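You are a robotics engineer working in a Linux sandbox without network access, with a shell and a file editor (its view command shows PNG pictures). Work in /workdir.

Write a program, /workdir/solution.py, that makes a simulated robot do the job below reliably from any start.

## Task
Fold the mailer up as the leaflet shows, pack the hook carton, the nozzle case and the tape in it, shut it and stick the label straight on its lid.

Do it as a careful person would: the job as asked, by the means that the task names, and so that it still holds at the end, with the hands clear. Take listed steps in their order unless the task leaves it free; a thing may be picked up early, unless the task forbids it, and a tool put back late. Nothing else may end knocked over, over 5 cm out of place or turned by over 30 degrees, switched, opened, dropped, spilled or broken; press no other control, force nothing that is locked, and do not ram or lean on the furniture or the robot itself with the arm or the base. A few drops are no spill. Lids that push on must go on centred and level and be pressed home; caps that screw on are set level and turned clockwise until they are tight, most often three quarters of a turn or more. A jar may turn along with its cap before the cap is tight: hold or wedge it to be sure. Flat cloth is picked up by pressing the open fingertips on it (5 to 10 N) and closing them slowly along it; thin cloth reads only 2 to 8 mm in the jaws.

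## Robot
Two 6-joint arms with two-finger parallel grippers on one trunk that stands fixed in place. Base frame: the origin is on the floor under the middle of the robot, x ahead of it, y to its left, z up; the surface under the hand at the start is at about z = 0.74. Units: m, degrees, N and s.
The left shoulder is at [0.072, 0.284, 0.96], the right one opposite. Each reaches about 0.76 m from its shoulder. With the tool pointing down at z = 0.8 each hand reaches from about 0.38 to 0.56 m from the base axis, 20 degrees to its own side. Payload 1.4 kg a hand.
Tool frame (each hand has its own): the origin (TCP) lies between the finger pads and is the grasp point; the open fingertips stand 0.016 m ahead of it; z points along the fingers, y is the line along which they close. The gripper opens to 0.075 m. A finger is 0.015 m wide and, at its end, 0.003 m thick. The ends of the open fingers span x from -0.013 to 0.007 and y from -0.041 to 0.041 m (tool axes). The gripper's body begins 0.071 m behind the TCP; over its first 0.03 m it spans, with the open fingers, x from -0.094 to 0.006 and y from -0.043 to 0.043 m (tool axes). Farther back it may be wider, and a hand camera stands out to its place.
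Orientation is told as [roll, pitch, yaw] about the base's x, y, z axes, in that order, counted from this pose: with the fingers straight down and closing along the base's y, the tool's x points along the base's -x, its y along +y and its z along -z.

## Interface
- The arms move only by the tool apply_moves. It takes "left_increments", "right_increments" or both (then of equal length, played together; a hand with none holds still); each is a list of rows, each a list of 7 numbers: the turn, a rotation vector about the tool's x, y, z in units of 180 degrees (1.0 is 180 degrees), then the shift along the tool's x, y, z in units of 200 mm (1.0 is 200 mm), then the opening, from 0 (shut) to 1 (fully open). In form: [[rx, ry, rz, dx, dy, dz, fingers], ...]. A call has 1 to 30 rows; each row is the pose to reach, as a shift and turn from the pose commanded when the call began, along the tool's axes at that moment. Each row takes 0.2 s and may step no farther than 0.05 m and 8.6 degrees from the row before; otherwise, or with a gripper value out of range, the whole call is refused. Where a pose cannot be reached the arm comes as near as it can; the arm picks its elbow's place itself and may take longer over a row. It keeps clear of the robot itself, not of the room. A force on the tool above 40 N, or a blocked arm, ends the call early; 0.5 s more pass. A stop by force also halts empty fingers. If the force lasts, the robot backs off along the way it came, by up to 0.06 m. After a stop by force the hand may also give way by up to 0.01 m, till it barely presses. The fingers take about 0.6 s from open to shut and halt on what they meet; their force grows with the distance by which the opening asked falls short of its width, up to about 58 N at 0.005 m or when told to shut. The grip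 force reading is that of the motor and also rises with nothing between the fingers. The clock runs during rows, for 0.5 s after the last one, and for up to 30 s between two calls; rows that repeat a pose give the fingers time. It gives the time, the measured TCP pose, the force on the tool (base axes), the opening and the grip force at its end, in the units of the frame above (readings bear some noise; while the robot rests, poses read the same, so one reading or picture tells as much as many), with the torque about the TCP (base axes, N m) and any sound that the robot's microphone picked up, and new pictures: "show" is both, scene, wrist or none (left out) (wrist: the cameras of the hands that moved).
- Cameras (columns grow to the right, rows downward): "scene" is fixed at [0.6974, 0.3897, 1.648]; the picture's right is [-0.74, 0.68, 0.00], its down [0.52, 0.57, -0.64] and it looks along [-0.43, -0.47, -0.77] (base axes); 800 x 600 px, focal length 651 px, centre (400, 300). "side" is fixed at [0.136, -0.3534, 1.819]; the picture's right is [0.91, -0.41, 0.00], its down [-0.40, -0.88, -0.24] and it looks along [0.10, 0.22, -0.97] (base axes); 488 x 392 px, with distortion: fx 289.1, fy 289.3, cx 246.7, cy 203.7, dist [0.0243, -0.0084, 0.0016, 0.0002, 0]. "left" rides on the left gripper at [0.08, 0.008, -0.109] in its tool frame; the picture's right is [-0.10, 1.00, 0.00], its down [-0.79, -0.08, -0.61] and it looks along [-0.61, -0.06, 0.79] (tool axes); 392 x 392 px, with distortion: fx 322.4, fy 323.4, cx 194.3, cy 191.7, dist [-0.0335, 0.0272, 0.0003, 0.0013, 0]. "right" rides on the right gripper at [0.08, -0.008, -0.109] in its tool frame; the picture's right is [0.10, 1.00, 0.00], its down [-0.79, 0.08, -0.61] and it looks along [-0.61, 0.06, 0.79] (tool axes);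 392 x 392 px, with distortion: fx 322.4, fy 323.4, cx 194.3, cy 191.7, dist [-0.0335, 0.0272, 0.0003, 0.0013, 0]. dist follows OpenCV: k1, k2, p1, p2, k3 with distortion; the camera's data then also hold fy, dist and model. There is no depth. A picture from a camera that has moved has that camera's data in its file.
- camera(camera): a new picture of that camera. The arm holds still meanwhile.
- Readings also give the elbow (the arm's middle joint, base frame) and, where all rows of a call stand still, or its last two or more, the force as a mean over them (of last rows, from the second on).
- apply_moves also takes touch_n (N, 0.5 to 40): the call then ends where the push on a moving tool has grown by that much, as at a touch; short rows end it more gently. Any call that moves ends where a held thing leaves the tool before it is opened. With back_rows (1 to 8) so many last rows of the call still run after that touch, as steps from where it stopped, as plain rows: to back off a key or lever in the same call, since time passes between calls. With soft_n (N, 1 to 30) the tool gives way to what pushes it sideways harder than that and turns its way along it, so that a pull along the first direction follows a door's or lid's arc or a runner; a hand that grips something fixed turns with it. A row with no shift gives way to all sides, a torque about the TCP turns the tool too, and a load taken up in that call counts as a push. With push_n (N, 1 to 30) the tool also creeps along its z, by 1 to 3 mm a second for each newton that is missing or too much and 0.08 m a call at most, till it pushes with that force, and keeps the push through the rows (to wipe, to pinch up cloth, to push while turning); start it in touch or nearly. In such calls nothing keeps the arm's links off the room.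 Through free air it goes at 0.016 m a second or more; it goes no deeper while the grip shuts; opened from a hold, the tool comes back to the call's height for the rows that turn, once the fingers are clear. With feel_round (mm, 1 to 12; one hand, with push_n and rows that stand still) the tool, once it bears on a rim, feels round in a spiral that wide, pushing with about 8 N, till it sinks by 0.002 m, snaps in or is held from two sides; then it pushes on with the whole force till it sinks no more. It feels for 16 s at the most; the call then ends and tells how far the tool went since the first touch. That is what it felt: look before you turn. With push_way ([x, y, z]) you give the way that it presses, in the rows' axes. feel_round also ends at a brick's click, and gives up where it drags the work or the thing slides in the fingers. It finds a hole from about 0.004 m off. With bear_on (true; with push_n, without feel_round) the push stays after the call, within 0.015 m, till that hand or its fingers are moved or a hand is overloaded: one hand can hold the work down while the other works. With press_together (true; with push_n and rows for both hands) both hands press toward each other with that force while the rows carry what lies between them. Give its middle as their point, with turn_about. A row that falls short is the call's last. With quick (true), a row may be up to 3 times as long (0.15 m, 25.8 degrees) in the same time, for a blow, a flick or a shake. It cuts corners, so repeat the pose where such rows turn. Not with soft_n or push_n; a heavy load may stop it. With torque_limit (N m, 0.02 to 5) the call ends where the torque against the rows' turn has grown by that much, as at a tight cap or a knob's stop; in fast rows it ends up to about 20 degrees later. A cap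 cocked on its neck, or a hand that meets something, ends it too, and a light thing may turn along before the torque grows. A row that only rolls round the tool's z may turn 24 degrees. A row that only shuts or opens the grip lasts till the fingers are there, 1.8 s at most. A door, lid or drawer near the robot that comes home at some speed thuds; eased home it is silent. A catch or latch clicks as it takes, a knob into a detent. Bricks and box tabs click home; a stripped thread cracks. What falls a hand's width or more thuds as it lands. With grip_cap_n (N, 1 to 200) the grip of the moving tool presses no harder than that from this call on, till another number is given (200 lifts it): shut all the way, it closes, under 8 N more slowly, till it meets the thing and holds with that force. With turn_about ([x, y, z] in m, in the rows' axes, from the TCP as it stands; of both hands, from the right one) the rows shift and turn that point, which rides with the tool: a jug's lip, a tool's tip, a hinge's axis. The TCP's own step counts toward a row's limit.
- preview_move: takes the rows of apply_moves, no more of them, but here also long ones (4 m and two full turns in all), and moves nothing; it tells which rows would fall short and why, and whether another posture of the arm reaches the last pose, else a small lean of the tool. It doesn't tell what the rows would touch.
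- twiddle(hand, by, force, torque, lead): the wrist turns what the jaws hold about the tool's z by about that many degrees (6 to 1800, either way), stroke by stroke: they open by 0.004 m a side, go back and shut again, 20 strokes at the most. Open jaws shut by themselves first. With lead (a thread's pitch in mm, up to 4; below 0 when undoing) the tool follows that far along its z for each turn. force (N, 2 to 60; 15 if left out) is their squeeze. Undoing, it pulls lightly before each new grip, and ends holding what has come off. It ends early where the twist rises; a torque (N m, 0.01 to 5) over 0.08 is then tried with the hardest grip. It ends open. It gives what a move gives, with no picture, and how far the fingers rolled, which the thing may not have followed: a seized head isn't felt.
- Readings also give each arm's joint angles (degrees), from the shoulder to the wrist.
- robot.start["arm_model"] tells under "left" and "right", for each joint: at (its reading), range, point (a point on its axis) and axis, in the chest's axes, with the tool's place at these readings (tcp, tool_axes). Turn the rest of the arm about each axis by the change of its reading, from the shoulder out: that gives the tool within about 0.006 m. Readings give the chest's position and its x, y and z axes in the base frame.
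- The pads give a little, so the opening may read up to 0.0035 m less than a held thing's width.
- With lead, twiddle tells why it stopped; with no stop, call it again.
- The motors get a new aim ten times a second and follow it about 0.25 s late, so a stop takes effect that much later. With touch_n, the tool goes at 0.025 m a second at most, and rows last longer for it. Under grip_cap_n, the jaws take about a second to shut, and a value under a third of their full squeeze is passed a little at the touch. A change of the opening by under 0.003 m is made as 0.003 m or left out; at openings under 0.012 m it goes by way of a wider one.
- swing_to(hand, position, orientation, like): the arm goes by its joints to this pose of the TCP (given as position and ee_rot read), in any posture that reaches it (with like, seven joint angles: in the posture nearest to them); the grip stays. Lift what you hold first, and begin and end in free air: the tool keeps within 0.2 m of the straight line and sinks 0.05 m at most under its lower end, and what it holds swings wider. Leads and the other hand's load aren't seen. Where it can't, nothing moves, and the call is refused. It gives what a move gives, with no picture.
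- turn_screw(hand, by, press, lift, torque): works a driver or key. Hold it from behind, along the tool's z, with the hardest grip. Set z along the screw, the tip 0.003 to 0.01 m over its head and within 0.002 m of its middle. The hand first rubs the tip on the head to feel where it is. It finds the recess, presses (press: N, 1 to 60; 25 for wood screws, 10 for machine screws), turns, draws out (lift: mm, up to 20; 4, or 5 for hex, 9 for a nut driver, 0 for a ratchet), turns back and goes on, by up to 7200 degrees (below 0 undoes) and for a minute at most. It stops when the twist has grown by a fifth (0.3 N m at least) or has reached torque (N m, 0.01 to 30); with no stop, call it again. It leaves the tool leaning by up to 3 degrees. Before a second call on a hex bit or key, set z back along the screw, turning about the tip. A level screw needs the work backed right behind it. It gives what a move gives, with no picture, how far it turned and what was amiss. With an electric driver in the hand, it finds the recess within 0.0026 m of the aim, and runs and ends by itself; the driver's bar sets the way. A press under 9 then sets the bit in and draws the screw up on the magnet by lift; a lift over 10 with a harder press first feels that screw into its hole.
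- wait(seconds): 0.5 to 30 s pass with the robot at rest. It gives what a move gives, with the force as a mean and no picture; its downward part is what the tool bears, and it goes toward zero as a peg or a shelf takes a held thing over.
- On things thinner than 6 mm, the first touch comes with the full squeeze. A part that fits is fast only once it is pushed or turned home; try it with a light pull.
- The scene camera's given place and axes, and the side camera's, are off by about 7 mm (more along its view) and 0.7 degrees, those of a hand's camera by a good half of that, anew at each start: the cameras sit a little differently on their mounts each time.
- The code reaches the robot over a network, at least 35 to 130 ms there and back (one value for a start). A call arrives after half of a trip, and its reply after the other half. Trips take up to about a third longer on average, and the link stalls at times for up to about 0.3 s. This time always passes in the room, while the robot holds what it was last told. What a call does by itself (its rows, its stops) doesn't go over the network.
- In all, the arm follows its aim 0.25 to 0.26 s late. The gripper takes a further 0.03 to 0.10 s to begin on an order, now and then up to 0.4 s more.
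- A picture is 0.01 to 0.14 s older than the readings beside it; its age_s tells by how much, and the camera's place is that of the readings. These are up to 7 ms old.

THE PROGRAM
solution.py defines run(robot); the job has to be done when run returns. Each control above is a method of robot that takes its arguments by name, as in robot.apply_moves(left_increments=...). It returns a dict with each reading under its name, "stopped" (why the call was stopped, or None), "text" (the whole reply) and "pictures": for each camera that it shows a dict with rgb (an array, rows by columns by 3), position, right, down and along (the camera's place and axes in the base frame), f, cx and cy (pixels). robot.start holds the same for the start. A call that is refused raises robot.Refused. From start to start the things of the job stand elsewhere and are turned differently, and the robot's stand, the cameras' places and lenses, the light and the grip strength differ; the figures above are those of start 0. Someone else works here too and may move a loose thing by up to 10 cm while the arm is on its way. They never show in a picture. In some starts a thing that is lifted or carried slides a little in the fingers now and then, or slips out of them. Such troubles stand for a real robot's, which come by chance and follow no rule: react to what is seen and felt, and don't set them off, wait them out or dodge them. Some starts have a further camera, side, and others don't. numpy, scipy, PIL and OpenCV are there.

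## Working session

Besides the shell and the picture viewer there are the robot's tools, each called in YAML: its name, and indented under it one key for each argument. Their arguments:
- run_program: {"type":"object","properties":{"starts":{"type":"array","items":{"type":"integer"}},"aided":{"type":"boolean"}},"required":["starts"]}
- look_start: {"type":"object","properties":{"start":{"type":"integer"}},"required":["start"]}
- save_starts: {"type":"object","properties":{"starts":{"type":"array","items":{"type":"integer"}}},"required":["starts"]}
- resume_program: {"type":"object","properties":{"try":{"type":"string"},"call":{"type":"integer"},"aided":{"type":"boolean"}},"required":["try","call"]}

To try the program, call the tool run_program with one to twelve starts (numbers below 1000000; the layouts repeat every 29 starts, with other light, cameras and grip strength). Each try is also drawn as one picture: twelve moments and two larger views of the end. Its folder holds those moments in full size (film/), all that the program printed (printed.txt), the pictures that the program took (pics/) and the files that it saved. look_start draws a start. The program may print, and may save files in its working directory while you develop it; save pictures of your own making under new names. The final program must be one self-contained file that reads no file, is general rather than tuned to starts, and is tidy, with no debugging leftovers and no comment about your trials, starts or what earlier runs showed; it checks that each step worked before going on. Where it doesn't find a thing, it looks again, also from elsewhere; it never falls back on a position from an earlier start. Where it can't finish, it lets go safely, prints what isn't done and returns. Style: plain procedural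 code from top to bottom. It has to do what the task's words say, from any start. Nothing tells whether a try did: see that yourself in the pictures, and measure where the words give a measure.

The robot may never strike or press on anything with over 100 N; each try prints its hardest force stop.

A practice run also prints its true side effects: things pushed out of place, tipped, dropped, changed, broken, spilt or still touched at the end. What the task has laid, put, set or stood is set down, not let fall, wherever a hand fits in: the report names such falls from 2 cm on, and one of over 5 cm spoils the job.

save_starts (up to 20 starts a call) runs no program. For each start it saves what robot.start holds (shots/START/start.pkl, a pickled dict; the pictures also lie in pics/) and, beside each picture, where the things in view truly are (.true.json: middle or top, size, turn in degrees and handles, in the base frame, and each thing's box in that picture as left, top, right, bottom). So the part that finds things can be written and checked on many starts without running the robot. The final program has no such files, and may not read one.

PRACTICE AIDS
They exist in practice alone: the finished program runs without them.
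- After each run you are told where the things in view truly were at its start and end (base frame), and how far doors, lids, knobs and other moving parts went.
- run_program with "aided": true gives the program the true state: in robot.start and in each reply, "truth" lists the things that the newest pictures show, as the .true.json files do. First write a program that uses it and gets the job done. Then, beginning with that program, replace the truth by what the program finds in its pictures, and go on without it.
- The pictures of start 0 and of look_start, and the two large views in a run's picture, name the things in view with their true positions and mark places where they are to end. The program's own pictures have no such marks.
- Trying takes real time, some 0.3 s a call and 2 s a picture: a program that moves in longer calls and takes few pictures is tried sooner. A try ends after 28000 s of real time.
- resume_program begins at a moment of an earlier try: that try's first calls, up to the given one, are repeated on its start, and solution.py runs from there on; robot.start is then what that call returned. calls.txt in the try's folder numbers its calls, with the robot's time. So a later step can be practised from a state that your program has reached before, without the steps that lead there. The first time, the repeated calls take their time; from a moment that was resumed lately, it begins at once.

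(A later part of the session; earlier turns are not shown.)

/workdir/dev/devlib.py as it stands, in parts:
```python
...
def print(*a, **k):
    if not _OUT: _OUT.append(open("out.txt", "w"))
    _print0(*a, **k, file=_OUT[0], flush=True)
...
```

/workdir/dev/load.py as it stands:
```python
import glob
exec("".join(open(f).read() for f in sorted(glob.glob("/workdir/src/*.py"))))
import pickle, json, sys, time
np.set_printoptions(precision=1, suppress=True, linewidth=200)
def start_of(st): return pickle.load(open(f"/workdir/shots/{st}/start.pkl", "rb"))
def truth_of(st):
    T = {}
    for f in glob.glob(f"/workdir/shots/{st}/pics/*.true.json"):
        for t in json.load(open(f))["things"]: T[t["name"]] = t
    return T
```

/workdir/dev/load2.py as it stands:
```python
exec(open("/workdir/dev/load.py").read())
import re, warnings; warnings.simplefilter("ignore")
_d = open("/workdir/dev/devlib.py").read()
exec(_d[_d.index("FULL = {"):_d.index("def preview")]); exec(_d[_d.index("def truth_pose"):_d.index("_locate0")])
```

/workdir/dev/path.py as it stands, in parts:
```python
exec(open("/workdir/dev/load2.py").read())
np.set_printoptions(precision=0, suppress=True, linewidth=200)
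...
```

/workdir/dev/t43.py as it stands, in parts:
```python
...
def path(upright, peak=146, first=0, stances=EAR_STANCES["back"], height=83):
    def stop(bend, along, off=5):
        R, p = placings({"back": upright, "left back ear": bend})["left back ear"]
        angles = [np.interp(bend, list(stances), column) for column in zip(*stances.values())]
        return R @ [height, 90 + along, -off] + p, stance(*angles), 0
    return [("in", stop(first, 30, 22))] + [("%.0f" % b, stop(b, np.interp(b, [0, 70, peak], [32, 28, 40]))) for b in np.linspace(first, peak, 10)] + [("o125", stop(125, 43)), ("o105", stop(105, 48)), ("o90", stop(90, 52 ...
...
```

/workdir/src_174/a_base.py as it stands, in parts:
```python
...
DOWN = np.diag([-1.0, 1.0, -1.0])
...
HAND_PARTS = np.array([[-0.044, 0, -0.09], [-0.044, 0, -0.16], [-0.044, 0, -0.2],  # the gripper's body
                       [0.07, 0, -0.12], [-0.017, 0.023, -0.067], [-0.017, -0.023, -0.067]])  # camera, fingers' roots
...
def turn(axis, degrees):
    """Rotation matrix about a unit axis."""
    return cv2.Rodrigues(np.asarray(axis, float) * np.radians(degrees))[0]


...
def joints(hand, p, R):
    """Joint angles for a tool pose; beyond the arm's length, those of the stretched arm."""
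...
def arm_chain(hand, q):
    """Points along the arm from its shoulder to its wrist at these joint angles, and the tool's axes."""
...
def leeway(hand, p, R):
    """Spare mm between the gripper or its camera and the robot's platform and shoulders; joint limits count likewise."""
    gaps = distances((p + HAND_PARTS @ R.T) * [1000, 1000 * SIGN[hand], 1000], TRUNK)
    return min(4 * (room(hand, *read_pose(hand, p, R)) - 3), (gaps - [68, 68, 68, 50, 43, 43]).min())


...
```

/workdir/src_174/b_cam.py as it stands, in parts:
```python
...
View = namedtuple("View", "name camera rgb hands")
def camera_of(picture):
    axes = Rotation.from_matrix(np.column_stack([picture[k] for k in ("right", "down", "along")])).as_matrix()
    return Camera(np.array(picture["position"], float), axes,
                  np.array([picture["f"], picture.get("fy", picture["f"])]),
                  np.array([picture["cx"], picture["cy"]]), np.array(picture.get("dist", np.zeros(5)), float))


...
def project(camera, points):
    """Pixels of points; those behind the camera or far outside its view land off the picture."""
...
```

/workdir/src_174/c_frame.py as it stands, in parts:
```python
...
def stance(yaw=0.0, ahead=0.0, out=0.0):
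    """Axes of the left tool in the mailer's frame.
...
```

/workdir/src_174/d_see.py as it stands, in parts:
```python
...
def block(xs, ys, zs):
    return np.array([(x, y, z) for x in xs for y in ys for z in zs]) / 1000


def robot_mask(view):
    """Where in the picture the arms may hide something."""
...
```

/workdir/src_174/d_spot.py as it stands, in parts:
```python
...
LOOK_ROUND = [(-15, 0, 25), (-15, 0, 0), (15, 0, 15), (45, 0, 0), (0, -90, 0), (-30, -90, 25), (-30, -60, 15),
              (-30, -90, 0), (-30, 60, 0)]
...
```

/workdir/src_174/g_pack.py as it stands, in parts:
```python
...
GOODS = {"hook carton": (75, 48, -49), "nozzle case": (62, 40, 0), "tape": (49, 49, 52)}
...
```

```bash
cd /workdir && grep -n "aside" src/*.py; grep -n "def find_mailer" -B32 -A32 src/*.py | cut -d- -f3- ; grep -l "travel:" runs/17[4]*/out.txt; grep -c "blocked (forearm\|blocked (upper\|blocked (elbow" runs/1[3-7]*/out.txt | grep -v ":0"; python3 - <<'EOF'
import cv2, numpy as np
d='/workdir/runs/172_start226/pics/'
import os
n=sorted([x for x in os.listdir(d) if x.endswith('png')])[:12]; print(n)
a=cv2.imread(d+'000_scene.png'); b=cv2.resize(cv2.imread(d+'000_side.png'),(747,600))
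s=[x for x in n if 'scene' in x][1]; t=[x for x in n if 'side' in x][1]
c=cv2.imread(d+s); e=cv2.resize(cv2.imread(d+t),(747,600))
cv2.imwrite('/workdir/v/a.png',np.vstack([np.hstack([a,b]),np.hstack([c,e])]))
print(open(d+'000_scene.json').read()); print(open(d+'000_side.json').read())
EOF
```

```text
src/a_base.py:249:def park_pose(hand, aside=0):
src/a_base.py:252:    spin = turn(Z, s * aside)
src/a_base.py:261:    hiding = {hand for hand in busy if S.aside[hand]}
src/a_base.py:263:        travel({hand: park_pose(hand, S.aside[hand]) for hand in hiding})
src/d_see.py:93:    aside = np.cross(along, rays)
src/d_see.py:94:    aside *= np.sign((aside * (outward + face * R[:, :, 2])).sum(1, keepdims=True)) / np.linalg.norm(aside, axis=1)[:, None]
src/d_see.py:96:    before, height = first_hit(panels, eye, np.vstack([points - aside, points + 2.5 * aside, points - wide * aside]))
src/d_see.py:103:    out *= np.sign(((project(camera, (points + aside) / 1000) - pixels) * out).sum(1, keepdims=True))
src/d_spot.py:97:    def pixels(x, out, aside=0):
src/d_spot.py:98:        points = marks[:, None, :3] + out[..., None] * marks[:, None, 3:] + aside * np.cross(marks[:, None, 3:], Z)
src/d_z_place.py:60:    aside, poses = np.array([start[0], goal[1], start[2]]), []
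src/d_z_place.py:61:    for a, b in ((start, aside), (aside, goal)):
src/d_z_place.py:94:    def hidden(aside):
src/d_z_place.py:95:        return aside / 1000 + sum(
src/d_z_place.py:97:            for view in first_views({hand: park_pose(hand, aside)}))
src/d_z_place.py:112:    S.aside = {"left": least_hiding("left", 120), "right": least_hiding("right", 45)}
    views = [look(name) for name in S.fixed]
    score, S.pose = find_blank(views)
    if score < 0.4 * len(views):
        score, S.pose = find_blank(views + [look(hand) for hand in HANDS])
    print("blank %.2f" % score, S.pose * [1000, 1000, 1])  #dev
    if score < 0.4 * len(views):
        raise Failed("the flat mailer is not found")
    return views


def first_views(hands):
    return [View(name, camera, balanced(S.robot.start["pictures"][name]["rgb"]), hands) for name, camera in S.fixed.items()]


def least_hiding(hand, most):
    """How far outward a waiting arm is best turned to leave the fixed cameras a clear view of the work."""
    def hidden(aside):
        return aside / 1000 + sum(
            cv2.remap(np.float32(robot_mask(view)), np.float32(project(view.camera, table[None])), None, cv2.INTER_NEAREST).mean()
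            for view in first_views({hand: park_pose(hand, aside)}))

    table = block(range(260, 661, 40), range(-300, 261, 40), [1000 * TABLE])
    return min(range(0, most + 1, 15), key=hidden)


def note_edge():
    """The table is only known to reach as near to the robot as the blank lay at first: nothing is pressed nearer."""
    _, first = find_blank(first_views({}))
    S.edge = min(first[0] - 0.12, 0.352)
    S.home = max(0.39, S.edge + 0.072)


src/d_z_place.py:110:def find_mailer():
    """Bring the blank within easy reach, and use it as the target that calibrates the arms and the cameras."""
    S.aside = {"left": least_hiding("left", 120), "right": least_hiding("right", 45)}
    move({hand: [park_pose(hand)] for hand in HANDS}, step=0.045)
    park(*HANDS)
    note_obstacles(see_blank())
    note_edge()
    for attempt in range(6):
        if attempt < 4 and (np.abs(S.pose - blank_goal()) > [0.021, 0.016, 5.5]).any():
            drag_blank()
            see_blank()
            continue
        pose, surveys = S.pose, {hand: survey(hand, S.pose) for hand in HANDS}
        views = see_blank()
        print("sightings", [len(sightings) for sightings, _ in surveys.values()])  #dev
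        if (np.abs(S.pose - pose) < [0.008, 0.008, 3]).all() and min(len(sightings) for sightings, _ in surveys.values()) > 3:
            break
    else:
        raise Failed("the mailer is not seen well enough")
    S.pose = calibrate(pose, surveys)
    for view in views:
        camera, _, count = fit_outline(view, S.pose, reach=15)
        if count >= 110:
            S.fixed[view.name], S.play[view.name] = camera, (1, 0.03)
    note_obstacles([view._replace(camera=S.fixed[view.name]) for view in views])
    note_edge()
runs/174_start226/out.txt
runs/162_start202/out.txt:2
runs/168_start214/out.txt:2
runs/174_start226/out.txt:12
['000_left.png', '000_right.png', '000_scene.png', '000_side.png', '005_scene.png', '006_side.png', '010_left.png', '012_left.png', '015_left.png', '017_left.png', '019_left.png', '028_right.png']
{"position": [-0.0153, -0.4253, 1.6877], "right": [0.7525, -0.6586, 0.0], "down": [-0.5682, -0.6492, -0.5056], "along": [0.333, 0.3805, -0.8628], "f": 625.4, "cx": 400.0, "cy": 300.0, "age_s": 0.112}
{"position": [0.0301, 0.6711, 1.972], "right": [-0.8792, -0.4765, 0.0], "down": [-0.3998, 0.7376, -0.5442], "along": [0.2593, -0.4784, -0.839], "f": 466.4, "cx": 246.7, "cy": 203.7, "fy": 466.6, "dist": [0.0243, -0.0084, 0.0016, 0.0002, 0], "model": "radial", "age_s": 0.087}
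```

View /workdir/v/a.png

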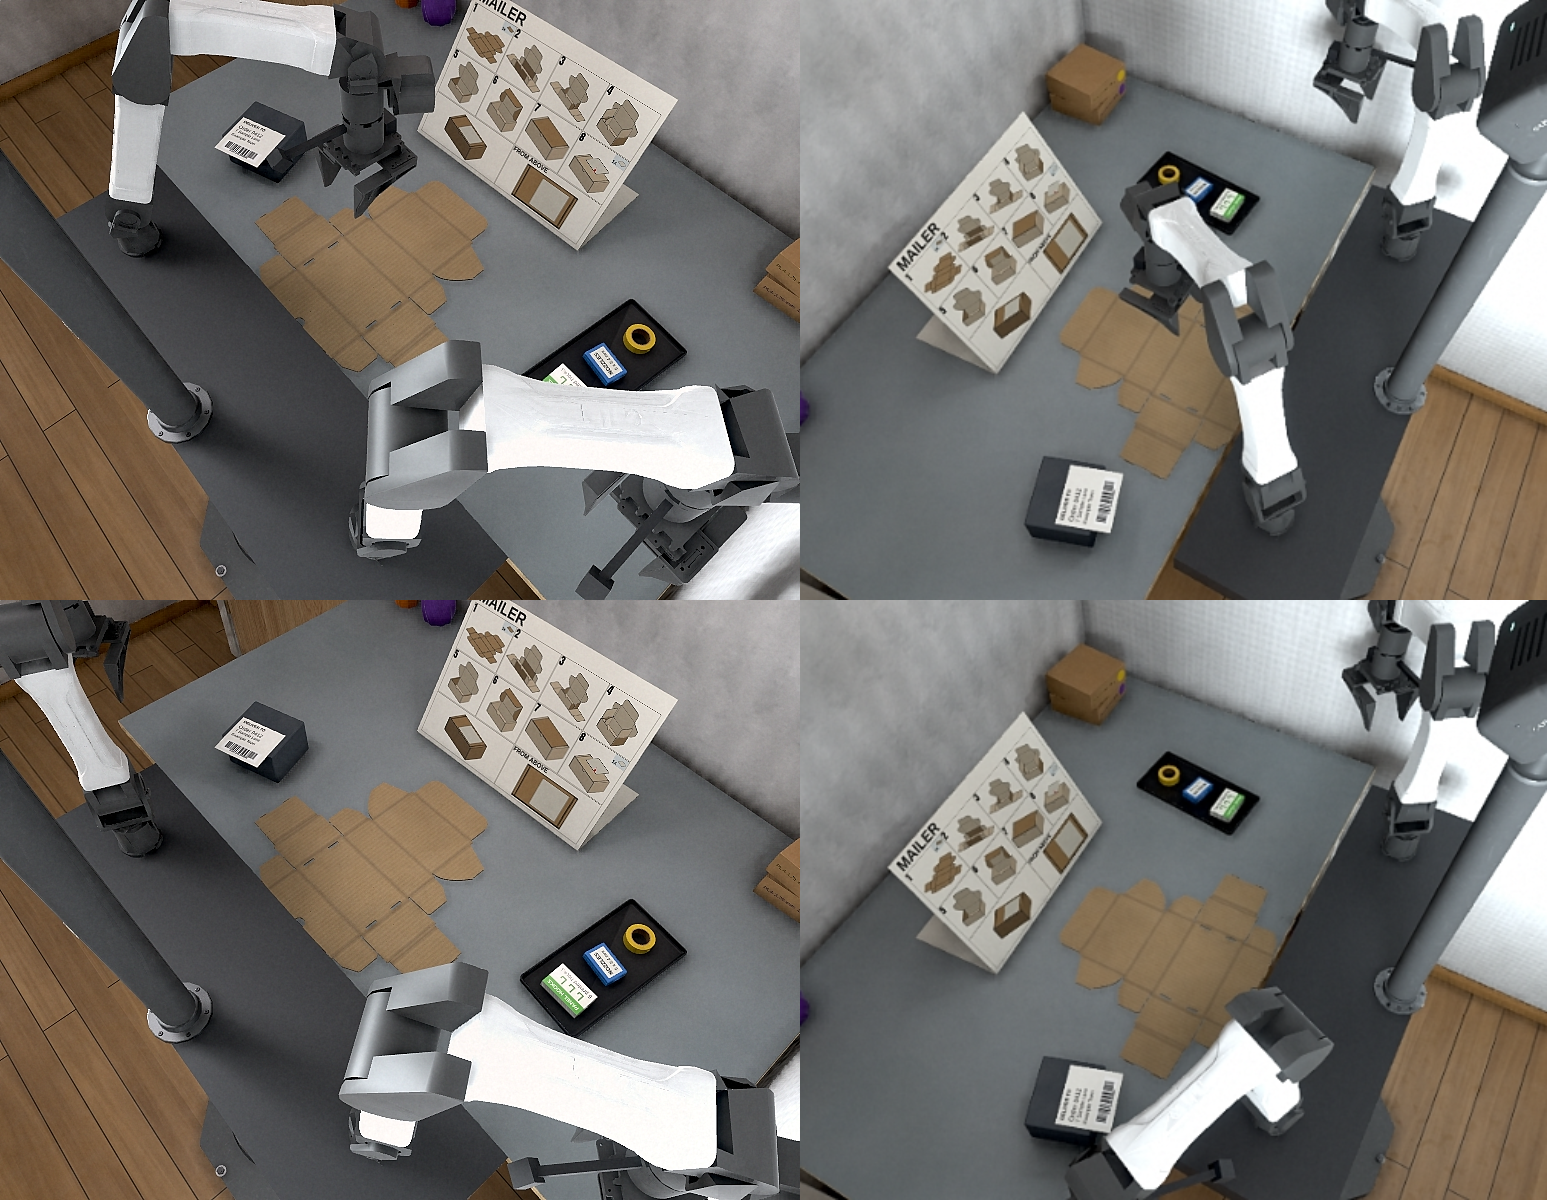

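```bash
cd /workdir && ls shots | sort -n | tr '\n' ' '; grep -h "blocked (forearm\|blocked (upper\|blocked (elbow" -B3 runs/162_start202/out.txt runs/168_start214/out.txt | cut -c1-170; cat > dev/wall.py <<'EOF'
exec(open("/workdir/dev/load2.py").read())
import glob, json, os
best={}
dirs=glob.glob('/workdir/shots/*/pics')+glob.glob('/workdir/runs/1[5-7]*_start*/pics')
xs=np.linspace(0.75,0.05,175); ys=np.linspace(-0.35,-0.95,150)
G=np.stack([*np.meshgrid(xs,ys,indexing='ij'),np.full((175,150),0.74)],-1)
for d in dirs:
    n=int(re.findall(r'(\d+)/pics',d)[0])
    for cam in ('scene','side'):
        f=d+'/000_%s.json'%cam
        if not os.path.exists(f): continue
        c=camera_of(json.load(open(f))); size=(800,600) if cam=='scene' else (488,392)
        q=project(c,G[::5,::5]); ok=((q>0)&(q<size)).all(-1).mean()
        s=ok+0.3*c.p[0]+0.2*(cam=='scene')
        if s>best.get(n%29,(0,))[0]: best[n%29]=(s,f,c,n)
ims=[]
for k in sorted(best):
    s,f,c,n=best[k]; im=cv2.remap(cv2.imread(f[:-4]+'png'),np.float32(project(c,G)),None,cv2.INTER_LINEAR)
    im=cv2.resize(im,None,fx=1.3,fy=1.3)
    for y,col in ((-0.5,(0,255,0)),(-0.6,(0,0,255)),(-0.7,(255,0,0))):
        x=int((-0.35-y)/0.6*195); im[::3,x]=col
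    im[int(0.5/0.7*227),::3]=(0,255,255)
    cv2.putText(im,"%d (%d)"%(k,n),(2,14),0,0.5,(0,0,255),1); ims.append(im)
while len(ims)%8: ims.append(ims[0]*0)
cv2.imwrite('/workdir/v/a.png',np.vstack([np.hstack(ims[i:i+8]) for i in range(0,len(ims),8)]))
EOF
python3 dev/wall.py
```

```text
0 1 2 3 4 5 6 7 8 9 10 11 12 13 14 15 16 17 18 19 20 21 22 23 24 25 26 27 28 152 153 177 178 180 181 184 225 1000 1001 1002 1003 1004 1005 1006 1007 1008 1009 1010 1011 1012 1013 1014 1015 1016 1017 1018 1019 1020 1021 1022 1023 1024 1025 1026 1027 1028 1029 1030 1031 1032 1033 1034 1035 1036 1037 1038 1039 1040 1041 1042 1043 1044 1045 1046 1047 1048 1049 1050 1051 1052 1053 1054 1055 1056 1057 1058 1059 1060 1061 1062 1063 1064 1065 1066 1067 1068 1069 1070 1071 1072 1073 1074 1075 1076 1077 1078 1079 1080 1081 1082 1083 1084 1085 1086 1087 1088 1089 1090 1091 1092 1093 1094 1095 1096 1097 search label 0.80
dragged l tip [ 48.6 100.    9.1] lag [  9.  -19.6   7.2] rot [-4.9 -1.5 -0.8] F [ 0.5 -2.8 10.8] op 0.0 
dragged r tip [  39.  -106.2    7.3] lag [  6.2 -28.3   0.4] rot [-6.5 -1.8 -1.1] F [ 2.6 -5.5 11.5] op 0.0 
STOP stopped in row 8 (right hand): the arm was blocked (forearm on somethi
SHORT stopped in row 8 (right hand): the arm was blocked (forearm on something outside); the commanded pose is now the measured one []
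--
search label 0.88
dragged l tip [73.6 98.6 -2.8] lag [ 14.2 -11.3   6.2] rot [-2.4 -3.2 -0.6] F [-1.1 -0.6 10.4] op 0.0 
dragged r tip [  81.1 -105.4    4.4] lag [-25.5 -17.7   1.5] rot [-3.8  5.6 -1.7] F [-7.3 -4.  14.2] op 0.0 
STOP stopped in row 7 (right hand): the arm was blocked (forearm on somethi
SHORT stopped in row 7 (right hand): the arm was blocked (forearm on something outside); the commanded pose is now the measured one []
```

View /workdir/v/a.png

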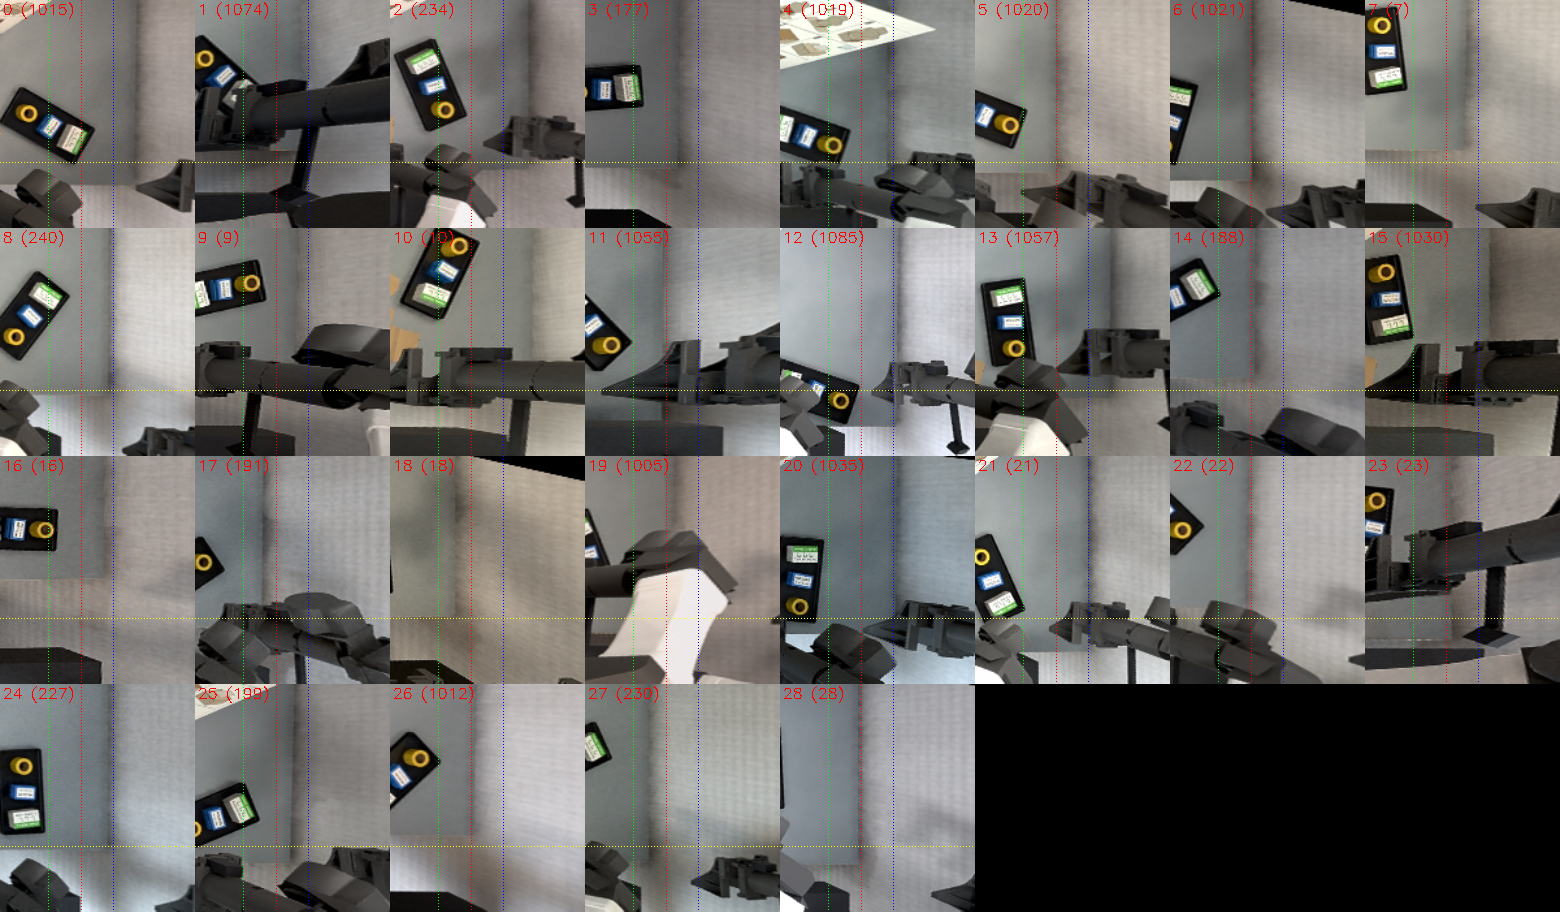

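```bash
cd /workdir && grep -n "def robot_mask" -A32 src/b_cam.py | cut -d- -f2-; sed -n 1,84p src/d_spot.py; sed -n 1,80p src/d_z_place.py; python3 - <<'EOF'
import pickle,glob
for f in ('162_start202','168_start214','174_start226'):
    print(f,pickle.load(open('/workdir/runs/%s/ck_0.pkl'%f,'rb'))['aside'])
for f in sorted(glob.glob('/workdir/runs/1[5-7]*/ck_0.pkl')):
    d=pickle.load(open(f,'rb'))
    if d.get('aside',{}).get('right'): print(f[14:27],int(f.split('start')[1].split('/')[0])%29,d['aside'],list(d['fixed']))
EOF
```

```text
# ---------------------------------------------------------------- seeing the other things

def patch(u0, u1, v0, v1):
    return np.array([(u0, v0), (u1, v0), (u1, v1), (u0, v1)], float)


def disc(radius):
    return radius * np.array([turn(Z, angle)[:2, 0] for angle in range(0, 360, 15)])


FEEDER = 75  # height of the label on it, mm
LABEL = patch(-45.5, 45.5, -50, 50)
# For each thing the height of its top (mm), the yaws to try, and for each shade the patches that it covers or shuns.
LOOKS = {
    "label": (FEEDER, range(-60, 61, 3), {"white": [(LABEL * 1.25, -1), (LABEL, 1)],
                                          "dark": [(patch(-15, 95, -58, 58), 1), (LABEL, 0)]}),
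    "hook carton": (20, range(0, 360, 5), {"green": [(patch(-44, 44, 3, 30), -0.5), (patch(-37.5, 37.5, 8, 24), 1)],
                                           "white": [(patch(-37.5, 37.5, -24, 8), 1)]}),
    "nozzle case": (20, range(0, 180, 5), {"blue": [(patch(-31, 31, -20, 20), 1), (patch(-25, 25, -14, 14), -1)],
                                           "white": [(patch(-25, 25, -14, 14), 1)]}),
    "tape": (20, [0], {"yellow": [(disc(40), -0.3), (disc(24.5), 1), (disc(15), -1)]})}
# The arm's heading inward and the hand's yaw and lean for looking round; each view has a part behind the fingers.
LOOK_ROUND = [(-15, 0, 25), (-15, 0, 0), (15, 0, 15), (45, 0, 0), (0, -90, 0), (-30, -90, 25), (-30, -60, 15),
              (-30, -90, 0), (-30, 60, 0)]


def shades(rgb, seen):
    """How far each spot of a top view has each shade, from 0 to 1."""
    (r, g, b), least = rgb.transpose(2, 0, 1), rgb.min(-1)
    ramps = {"green": 7 * (g - np.maximum(r, 1.2 * b)) / (g + 20) - 0.4,
             "blue": 7 * (b - r) / (b + 20) - 1.7,
             "yellow": np.minimum(7 * (g - b - 0.7 * np.abs(r - g)) / (g + 20) - 1.4, g / 60 - 1.2),
             "white": 2 * least / (np.percentile(least[seen], 99.8) + 1) - 0.8,
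             "dark": 4 - 5 * rgb.mean(-1) / (np.percentile(rgb[seen], 60) + 1)}
    return {shade: np.float32(np.clip(ramp, 0, 1) * seen) for shade, ramp in ramps.items()}


def spot(view, name, centre, half, cell):
    """Slide a thing's stencils over a top view. Gives how well they fit at best (0 to 1), and its x, y and yaw there."""
    height, yaws, stencils = LOOKS[name]
    masked = np.dstack([view.rgb, np.uint8(~robot_mask(view)) * 255])
    top, _ = top_view(view._replace(rgb=masked), centre, TABLE + height / 1000, half, cell)
    seen, best = top[..., 3] > 250, (0, None)
    if seen.sum() < 100:
        return best
    shade = shades(top[..., :3], seen)
    for yaw in yaws:
        score = 1
        for colour, patches in stencils.items():
            middle = int(max(np.linalg.norm(outline, axis=1).max() for outline, _ in patches) / 1000 / cell) + 2
            stencil = np.zeros((8 * middle + 4,) * 2, np.float32)
            for outline, weight in patches:
                corners = (outline @ turn(Z, yaw)[:2, :2].T / 1000 / cell + middle) * 4 + 1.5
                cv2.fillPoly(stencil, [np.int32(corners[:, ::-1] * 16)], weight, shift=4)
            stencil = cv2.resize(stencil, None, fx=0.25, fy=0.25, interpolation=cv2.INTER_AREA)
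            cover = cv2.filter2D(shade[colour], -1, stencil / stencil[stencil > 0].sum(), borderType=cv2.BORDER_CONSTANT)
            score = score * np.maximum(cover, 0) ** (1 / len(stencils))
        if score.max() > best[0]:
            index = np.array(np.unravel_index(score.argmax(), score.shape))
            best = (score.max(), np.r_[centre[:2] + (index - len(score) // 2) * cell, yaw])
    return best


def search(name, views=None):
    """Rough x, y and yaw of a thing, from the fixed cameras or else from a hand that looks round."""
    hand, cell, enough = ("left", 0.005, 0.65) if name == "label" else ("right", 0.003, 0.5)
    s = SIGN[hand]
    for sight in [None] + LOOK_ROUND:
        if sight:
            R = turn(Z, -s * sight[0])
            travel({hand: ([0.06, 0.3 * s, 1.0] + 0.25 * R[:, 0], R @ stance(s * sight[1], sight[2]), JAW)})
            views = [look(camera) for camera in (hand, *S.fixed)]
        views = views or [look(camera) for camera in S.fixed]
        score, pose = max((spot(view, name, np.array([0.58, 0.27 * s]), 0.42, cell) for view in views),
                          key=lambda found: found[0])
        print("search", name, "%.2f" % score)  #dev
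        if score > enough:
            if sight:
                park(hand)
            return pose
    raise Failed("the %s is not found" % name)



# ---------------------------------------------------------------- room on the table

# What the mailer and the hands take up low over the table in each part of the job (u, v in mm).
FOOTPRINTS = {
    "flat": [(-120, -140), (-55, -228), (55, -228), (120, -201), (197, -138), (283, -70), (283, 70), (197, 138),
             (55, 228), (-55, 228), (-120, 140)],
    "walls": [(-120, -207), (-55, -228), (55, -228), (55, 228), (-55, 228), (-120, 180)],
    "right side": [(-90, -130), (-15, -250), (45, -250), (55, 228), (-55, 228)],
    "left side": [(-180, 215), (-45, 330), (80, 330), (180, 270), (60, -130), (-60, -130)],
    "packing": [(-60, -100), (0, -235), (120, -235), (60, 180), (-180, 180)],
    "wings": [(-60, -110), (60, -110), (75, 300), (15, 300), (-180, 110)],
    "box": [(-60, -100), (60, -100), (60, 180), (-180, 180)]}


def gap_between(*outlines):
    """Distance between two outlines; below 0, how deep one reaches into the other."""
    return min(-cv2.pointPolygonTest(np.float32(other), point.tolist(), True) for corners, other in (outlines, outlines[::-1])
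               for point in np.linspace(corners, np.roll(corners, -1, 0), 8).reshape(-1, 2))


def free_y(footprint, spots, low, high):
    """The y, near the present one, at which a footprint clears the tray and the feeder at each (x, yaw)."""
    def merit(y):
        gap = min(gap_between(FOOTPRINTS[footprint] @ turn(Z, yaw)[:2, :2].T / 1000 + [x, y], obstacle)
                  for x, yaw in spots for obstacle in S.obstacles)
        return min(gap, 0.035) - 0.05 * abs(y - S.pose[1])

    return max(np.arange(low, high + 0.001, 0.005), key=merit)


def note_obstacles(views):
    """Outlines of the tray, in which the things lie in a row, and of the feeder with its label."""
    goods, label = np.array([search(name, views)[:2] for name in GOODS]), search("label", views)
    row = max((a - b for a in goods for b in goods), key=np.linalg.norm)
    S.obstacles = [patch(*bounds) @ turn(Z, yaw)[:2, :2].T / 1000 + centre for bounds, yaw, centre in (
        ((-130, 130, -65, 65), np.degrees(np.arctan2(row[1], row[0])), goods.mean(0)), ((-46, 96, -60, 60), label[2], label[:2]))]


def blank_goal():
    """Where the flat blank is best worked on."""
    x = max(np.clip(S.pose[0], 0.3, 0.35), S.edge + 0.03)
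    return np.array([x, free_y("flat", [(x, 3)], -0.13, 0.1), 3])


def drag_blank():
    """Slide the flat blank to its goal under both hands' fingertips, sideways first, making up for what the arms give."""
    def over(hand, z):
        return at(hand, (along[hand], 100, z), axes)

    start, goal, axes, along = S.pose, blank_goal(), stance(-90, 5, 15), {}
    for hand in HANDS:
        first, last = (at(hand, (0, 100, 0), axes, pose=pose)[0][0] for pose in (start, goal))
        along[hand] = np.clip(1000 * max(0.37 - first, S.edge + 0.05 - min(first, last)), -75, 85)
    travel({hand: over(hand, 70) for hand in HANDS})
    move({hand: [over(hand, 14)] for hand in HANDS}, step=0.01)
    bear_down(12, *HANDS)
    landed = {hand: where(hand)[0] - over(hand, 0)[0] for hand in HANDS}
    aside, poses = np.array([start[0], goal[1], start[2]]), []
    for a, b in ((start, aside), (aside, goal)):
        poses += [*np.linspace(a, b, int(np.abs((b - a) / [0.03, 0.03, 6]).max()) + 2)[1:], b]
    for S.pose in poses:
        ways = {}
        for hand in HANDS:
            p, R, _ = over(hand, 0)
            p = p + landed[hand] + np.clip(aim(hand)[0] - where(hand)[0], -0.027, 0.027)
            ways[hand] = [(np.r_[p[:2], aim(hand)[0][2]], R, 0)]
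        move(ways, step=0.01, swing=3)
        bear_down(12, *HANDS)
    rep("dragged")  #dev
    move({hand: [(where(hand)[0], aim(hand)[1], 0), over(hand, 90)] for hand in HANDS}, step=0.015)
    park(*HANDS)


def see_blank():
    """Set the flat blank's rough pose; gives the fixed cameras' views."""
    views = [look(name) for name in S.fixed]
    score, S.pose = find_blank(views)
    if score < 0.4 * len(views):
162_start202 {'left': 15, 'right': 45}
168_start214 {'left': 15, 'right': 45}
174_start226 {'left': 60, 'right': 45}
154_start180/ 6 {'left': 15, 'right': 15} ['scene', 'side']
161_start186/ 12 {'left': 60, 'right': 15} ['scene', 'side']
161_start189/ 15 {'left': 30, 'right': 45} ['scene', 'side']
161_start190/ 16 {'left': 15, 'right': 30} ['scene', 'side']
162_start202/ 28 {'left': 15, 'right': 45} ['scene', 'side']
162_start204/ 1 {'left': 15, 'right': 45} ['scene', 'side']
168_start214/ 11 {'left': 15, 'right': 45} ['scene', 'side']
174_start226/ 23 {'left': 60, 'right': 45} ['scene', 'side']
174_start240/ 8 {'left': 15, 'right': 45} ['scene', 'side']
```

```bash
cd /workdir && grep -h "def robot_mask" -A26 src/*.py; cat > dev/aside.py <<'EOF'
exec(open("/workdir/dev/load2.py").read())
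import glob, json, os
np.set_printoptions(precision=2, suppress=True, linewidth=200)
seen=set(); rows=[]
def pose(aside,r,z=0.97,yaw=0):
    spin=turn(Z,-aside); return [0.06,-0.3,z]+spin@np.array([0.23,-0.08,0])*r/0.2435, spin@turn(Z,yaw)@DOWN, 0.03
opts={"0":pose(0,.2435),"15":pose(15,.2435),"20":pose(20,.2435),"30t":pose(30,.19),"45":pose(45,.2435)}
for k,(p,R,_) in opts.items():
    q=joints("right",p,R); print(k,q.round(),"outer",np.array(arm_chain("right",q)[0])[:,1].min().round(3),"leeway %.0f"%leeway("right",p,R))
for s_ in LOOK_ROUND:
    R = turn(Z, s_[0]); p,R=[0.06,-0.3,1.0]+0.25*R[:,0], R@stance(-s_[1],s_[2]); q=joints("right",p,R)
    print(s_,np.array(arm_chain("right",q)[0])[:,1].min().round(3),(p+HAND_PARTS@R.T)[:,1].min().round(3))
table = block(range(260, 661, 40), range(-300, 261, 40), [740]); box=block(range(340,501,20),range(-200,101,20),[780])
tot=0
for d in glob.glob('/workdir/shots/*/pics'):
    n=int(re.findall(r'(\d+)/pics',d)[0]); tot+=1
    cams={c:camera_of(json.load(open(d+'/000_%s.json'%c))) for c in ('scene','side') if os.path.exists(d+'/000_%s.json'%c)}
    T={t['name']:t for f in glob.glob(d+'/*.true.json') for t in (lambda t:t if isinstance(t,list) else t['things'])(json.load(open(f)))}
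    goods=np.array([T[g]['centre'] for g in GOODS if g in T])
    def hid(o,pts):
        return [cv2.remap(np.float32(robot_mask(View(c,cam,np.zeros((600,800,3) if c=='scene' else (392,488,3)),{"right":o}))),np.float32(project(cam,pts[None])),None,cv2.INTER_NEAREST).mean() for c,cam in cams.items()]
    if sum(hid(opts["15"],table))-sum(hid(opts["45"],table))>0.03:
        print(n,[c.p.round(2).tolist() for c in cams.values()])
        for nm,pts in (("table",table),("box",box),("goods",goods)):
            if len(pts): print("   ",nm," ".join("%s%s"%(k,np.array(hid(o,pts))) for k,o in opts.items()))
print(tot)
EOF
python3 dev/aside.py
```

```text
def robot_mask(view):
    """Where in the picture the arms may hide something."""
    mask = np.zeros(view.rgb.shape[:2], np.uint8)
    for hand, (p, R, opening) in view.hands.items():
        half = opening * 500
        parts = [np.vstack([block((-8, 8), (s * half - s, s * (half + 4)), [17]),
                            block((-38, 8), (s * half - s, s * (half + 13)), [-16]),
                            block((-64, 8), (s * half - s, s * (half + 25)), [-45, -70])]) for s in (1, -1)]
        parts.append(block((-96, 10), (-52, 52), (-105, -60)))
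        if hand != view.name:
            parts += [block((-75, -13), (-31, 31), (-205, -100)), block((-10, 98), (-18, 18), (-135, -102))]
            chain = arm_chain(hand, joints(hand, p, R))[0]
            for centre in np.vstack([np.linspace(a, b, 6) for a, b in zip(chain, chain[1:])]):
                depth = (centre - view.camera.p) @ view.camera.R[:, 2]
                if depth > 0.08 and view.name not in HANDS:
                    cv2.circle(mask, np.int32(project(view.camera, centre)).tolist(), int(0.048 * view.camera.focal[0] / depth), 1, -1)
        for part in parts:
            points = part @ R.T + p
            points = points[(points - view.camera.p) @ view.camera.R[:, 2] > 0.01]
            if len(points) > 2:
                cv2.fillConvexPoly(mask, cv2.convexHull(np.int32(project(view.camera, points))), 1)
    return cv2.dilate(mask, np.ones((7, 7) if view.name in HANDS else (5, 5), np.uint8)) > 0


def layers(view):
    """The picture's warmth and brightness, blank where the arms are."""
    smooth = cv2.GaussianBlur(np.float32(view.rgb), (0, 0), 0.7)Traceback (most recent call last):
  File "/workdir/dev/aside.py", line 9, in <module>
    q=joints("right",p,R); print(k,q.round(),"outer",np.array(arm_chain("right",q)[0])[:,1].min().round(3),"leeway %.0f"%leeway("right",p,R))
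                                                                                                                         ~~~~~~^^^^^^^^^^^^^
  File "<string>", line 113, in leeway
  File "<string>", line 147, in read_pose
  File "<string>", line 133, in true_pose
AttributeError: 'types.SimpleNamespace' object has no attribute 'errors'
```

```bash
cd /workdir && sed -i 's/^seen=set(); rows=\[\]/S.errors={h:np.zeros(17) for h in HANDS}/' dev/aside.py && python3 dev/aside.py
```

```text
0 [-16.   3. 104.  73.  90. -16.] outer -0.395 leeway 47
15 [-31.   3. 104.  73.  90. -16.] outer -0.477 leeway 47
20 [-36.   3. 104.  73.  90. -16.] outer -0.501 leeway 47
30t [-46.  -9. 115.  74.  90. -16.] outer -0.505 leeway 45
45 [-61.   3. 104.  73.  90. -16.] outer -0.599 leeway 47
(-15, 0, 25) -0.368 -0.384
(-15, 0, 0) -0.39 -0.391
(15, 0, 15) -0.305 -0.261
(45, 0, 0) -0.286 -0.173
(0, -90, 0) -0.3 -0.37
(-30, -90, 25) -0.364 -0.46
(-30, -60, 15) -0.398 -0.445
(-30, -90, 0) -0.406 -0.486
(-30, 60, 0) -0.503 -0.469
1085 [[0.62, 0.64, 1.99], [-0.11, -0.4, 2.15]]
    table 0[0.   0.12] 15[0.   0.05] 20[0.   0.03] 30t[0.   0.02] 45[0.   0.01]
    box 0[0. 0.] 15[0. 0.] 20[0. 0.] 30t[0. 0.] 45[0. 0.]
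    goods 0[0.   0.33] 15[0.   0.67] 20[0.   0.67] 30t[0. 1.] 45[0. 1.]
8 [[0.12, -0.57, 1.7], [0.87, 0.64, 1.92]]
    table 0[0.46 0.  ] 15[0.25 0.  ] 20[0.17 0.  ] 30t[0.07 0.  ] 45[0.01 0.  ]
    box 0[0.56 0.  ] 15[0.14 0.  ] 20[0.06 0.  ] 30t[0. 0.] 45[0. 0.]
    goods 0[0. 0.] 15[0.67 0.  ] 20[1. 0.] 30t[0.33 0.  ] 45[0. 0.]
1064 [[-0.02, -0.45, 1.65], [0.59, -0.53, 1.65]]
    table 0[0.41 0.03] 15[0.3 0. ] 20[0.24 0.  ] 30t[0.18 0.  ] 45[0.1 0. ]
    box 0[0.47 0.  ] 15[0.26 0.  ] 20[0.18 0.  ] 30t[0.08 0.  ] 45[0. 0.]
    goods 0[0.33 0.33] 15[1. 0.] 20[1. 0.] 30t[1. 0.] 45[1. 0.]
1006 [[0.57, 0.57, 1.57], [-0.04, -0.46, 1.63]]
    table 0[0.   0.47] 15[0.   0.35] 20[0.   0.32] 30t[0.   0.26] 45[0.   0.16]
    box 0[0.   0.56] 15[0.   0.38] 20[0.   0.31] 30t[0.   0.21] 45[0.   0.04]
    goods 0[0.   0.33] 15[0. 1.] 20[0. 1.] 30t[0. 1.] 45[0. 1.]
1002 [[0.1, -0.46, 1.72], [0.31, 0.54, 1.71]]
    table 0[0.27 0.  ] 15[0.09 0.  ] 20[0.06 0.  ] 30t[0.02 0.  ] 45[0. 0.]
    box 0[0.15 0.  ] 15[0. 0.] 20[0. 0.] 30t[0. 0.] 45[0. 0.]
    goods 0[0.67 0.  ] 15[0.67 0.  ] 20[0.33 0.  ] 30t[0. 0.] 45[0. 0.]
1031 [[0.51, 0.59, 1.69], [0.11, -0.51, 1.69]]
    table 0[0.   0.37] 15[0.   0.17] 20[0.   0.12] 30t[0.   0.04] 45[0. 0.]
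    box 0[0.   0.38] 15[0.   0.05] 20[0.   0.01] 30t[0. 0.] 45[0. 0.]
    goods 0[0.   0.67] 15[0. 1.] 20[0.   0.67] 30t[0. 0.] 45[0. 0.]
1027 [[0.81, 0.56, 1.44], [-0.0, -0.48, 2.16]]
    table 0[0.   0.15] 15[0.   0.05] 20[0.   0.04] 30t[0.   0.01] 45[0. 0.]
    box 0[0.   0.01] 15[0. 0.] 20[0. 0.] 30t[0. 0.] 45[0. 0.]
    goods 0[0.   0.33] 15[0.   0.33] 20[0.   0.67] 30t[0.   0.67] 45[0. 1.]
1062 [[0.2, -0.46, 1.67], [-0.29, 0.78, 2.27]]
    table 0[0.22 0.  ] 15[0.04 0.  ] 20[0.02 0.  ] 30t[0. 0.] 45[0. 0.]
    box 0[0.1 0. ] 15[0. 0.] 20[0. 0.] 30t[0. 0.] 45[0. 0.]
    goods 0[1. 0.] 15[0.33 0.  ] 20[0. 0.] 30t[0. 0.] 45[0. 0.]
1053 [[0.35, 0.51, 1.74], [-0.07, -0.54, 2.03]]
    table 0[0.   0.28] 15[0.   0.15] 20[0.   0.12] 30t[0.   0.08] 45[0.   0.03]
    box 0[0.   0.21] 15[0.   0.04] 20[0.   0.01] 30t[0. 0.] 45[0. 0.]
    goods 0[0.   0.33] 15[0. 1.] 20[0.   0.67] 30t[0. 0.] 45[0. 0.]
1067 [[-0.01, -0.42, 1.69], [0.72, 0.39, 1.69]]
    table 0[0.28 0.  ] 15[0.16 0.  ] 20[0.13 0.  ] 30t[0.09 0.  ] 45[0.04 0.  ]
    box 0[0.22 0.  ] 15[0.04 0.  ] 20[0.01 0.  ] 30t[0. 0.] 45[0. 0.]
    goods 0[1. 0.] 15[1. 0.] 20[0.67 0.  ] 30t[0. 0.] 45[0. 0.]
1060 [[0.04, -0.48, 1.69], [0.36, 0.54, 1.69]]
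    table 0[0.39 0.  ] 15[0.21 0.  ] 20[0.16 0.  ] 30t[0.09 0.  ] 45[0.03 0.  ]
    box 0[0.4 0. ] 15[0.11 0.  ] 20[0.06 0.  ] 30t[0. 0.] 45[0. 0.]
    goods 0[0.67 0.  ] 15[1. 0.] 20[1. 0.] 30t[0.33 0.  ] 45[0. 0.]
1081 [[0.1, -0.58, 1.68], [0.57, 0.69, 1.96]]
    table 0[0.55 0.  ] 15[0.32 0.  ] 20[0.25 0.  ] 30t[0.11 0.  ] 45[0.02 0.  ]
    box 0[0.67 0.  ] 15[0.28 0.  ] 20[0.15 0.  ] 30t[0. 0.] 45[0. 0.]
    goods 0[0. 0.] 15[0.67 0.  ] 20[1. 0.] 30t[0.33 0.  ] 45[0. 0.]
1036 [[0.39, 1.03, 1.62], [0.08, -0.47, 2.11]]
    table 0[0.   0.12] 15[0.   0.03] 20[0.   0.02] 30t[0. 0.] 45[0. 0.]
    box 0[0. 0.] 15[0. 0.] 20[0. 0.] 30t[0. 0.] 45[0. 0.]
    goods 0[0.   0.67] 15[0.   0.67] 20[0.   0.67] 30t[0.   0.33] 45[0. 0.]
135
```

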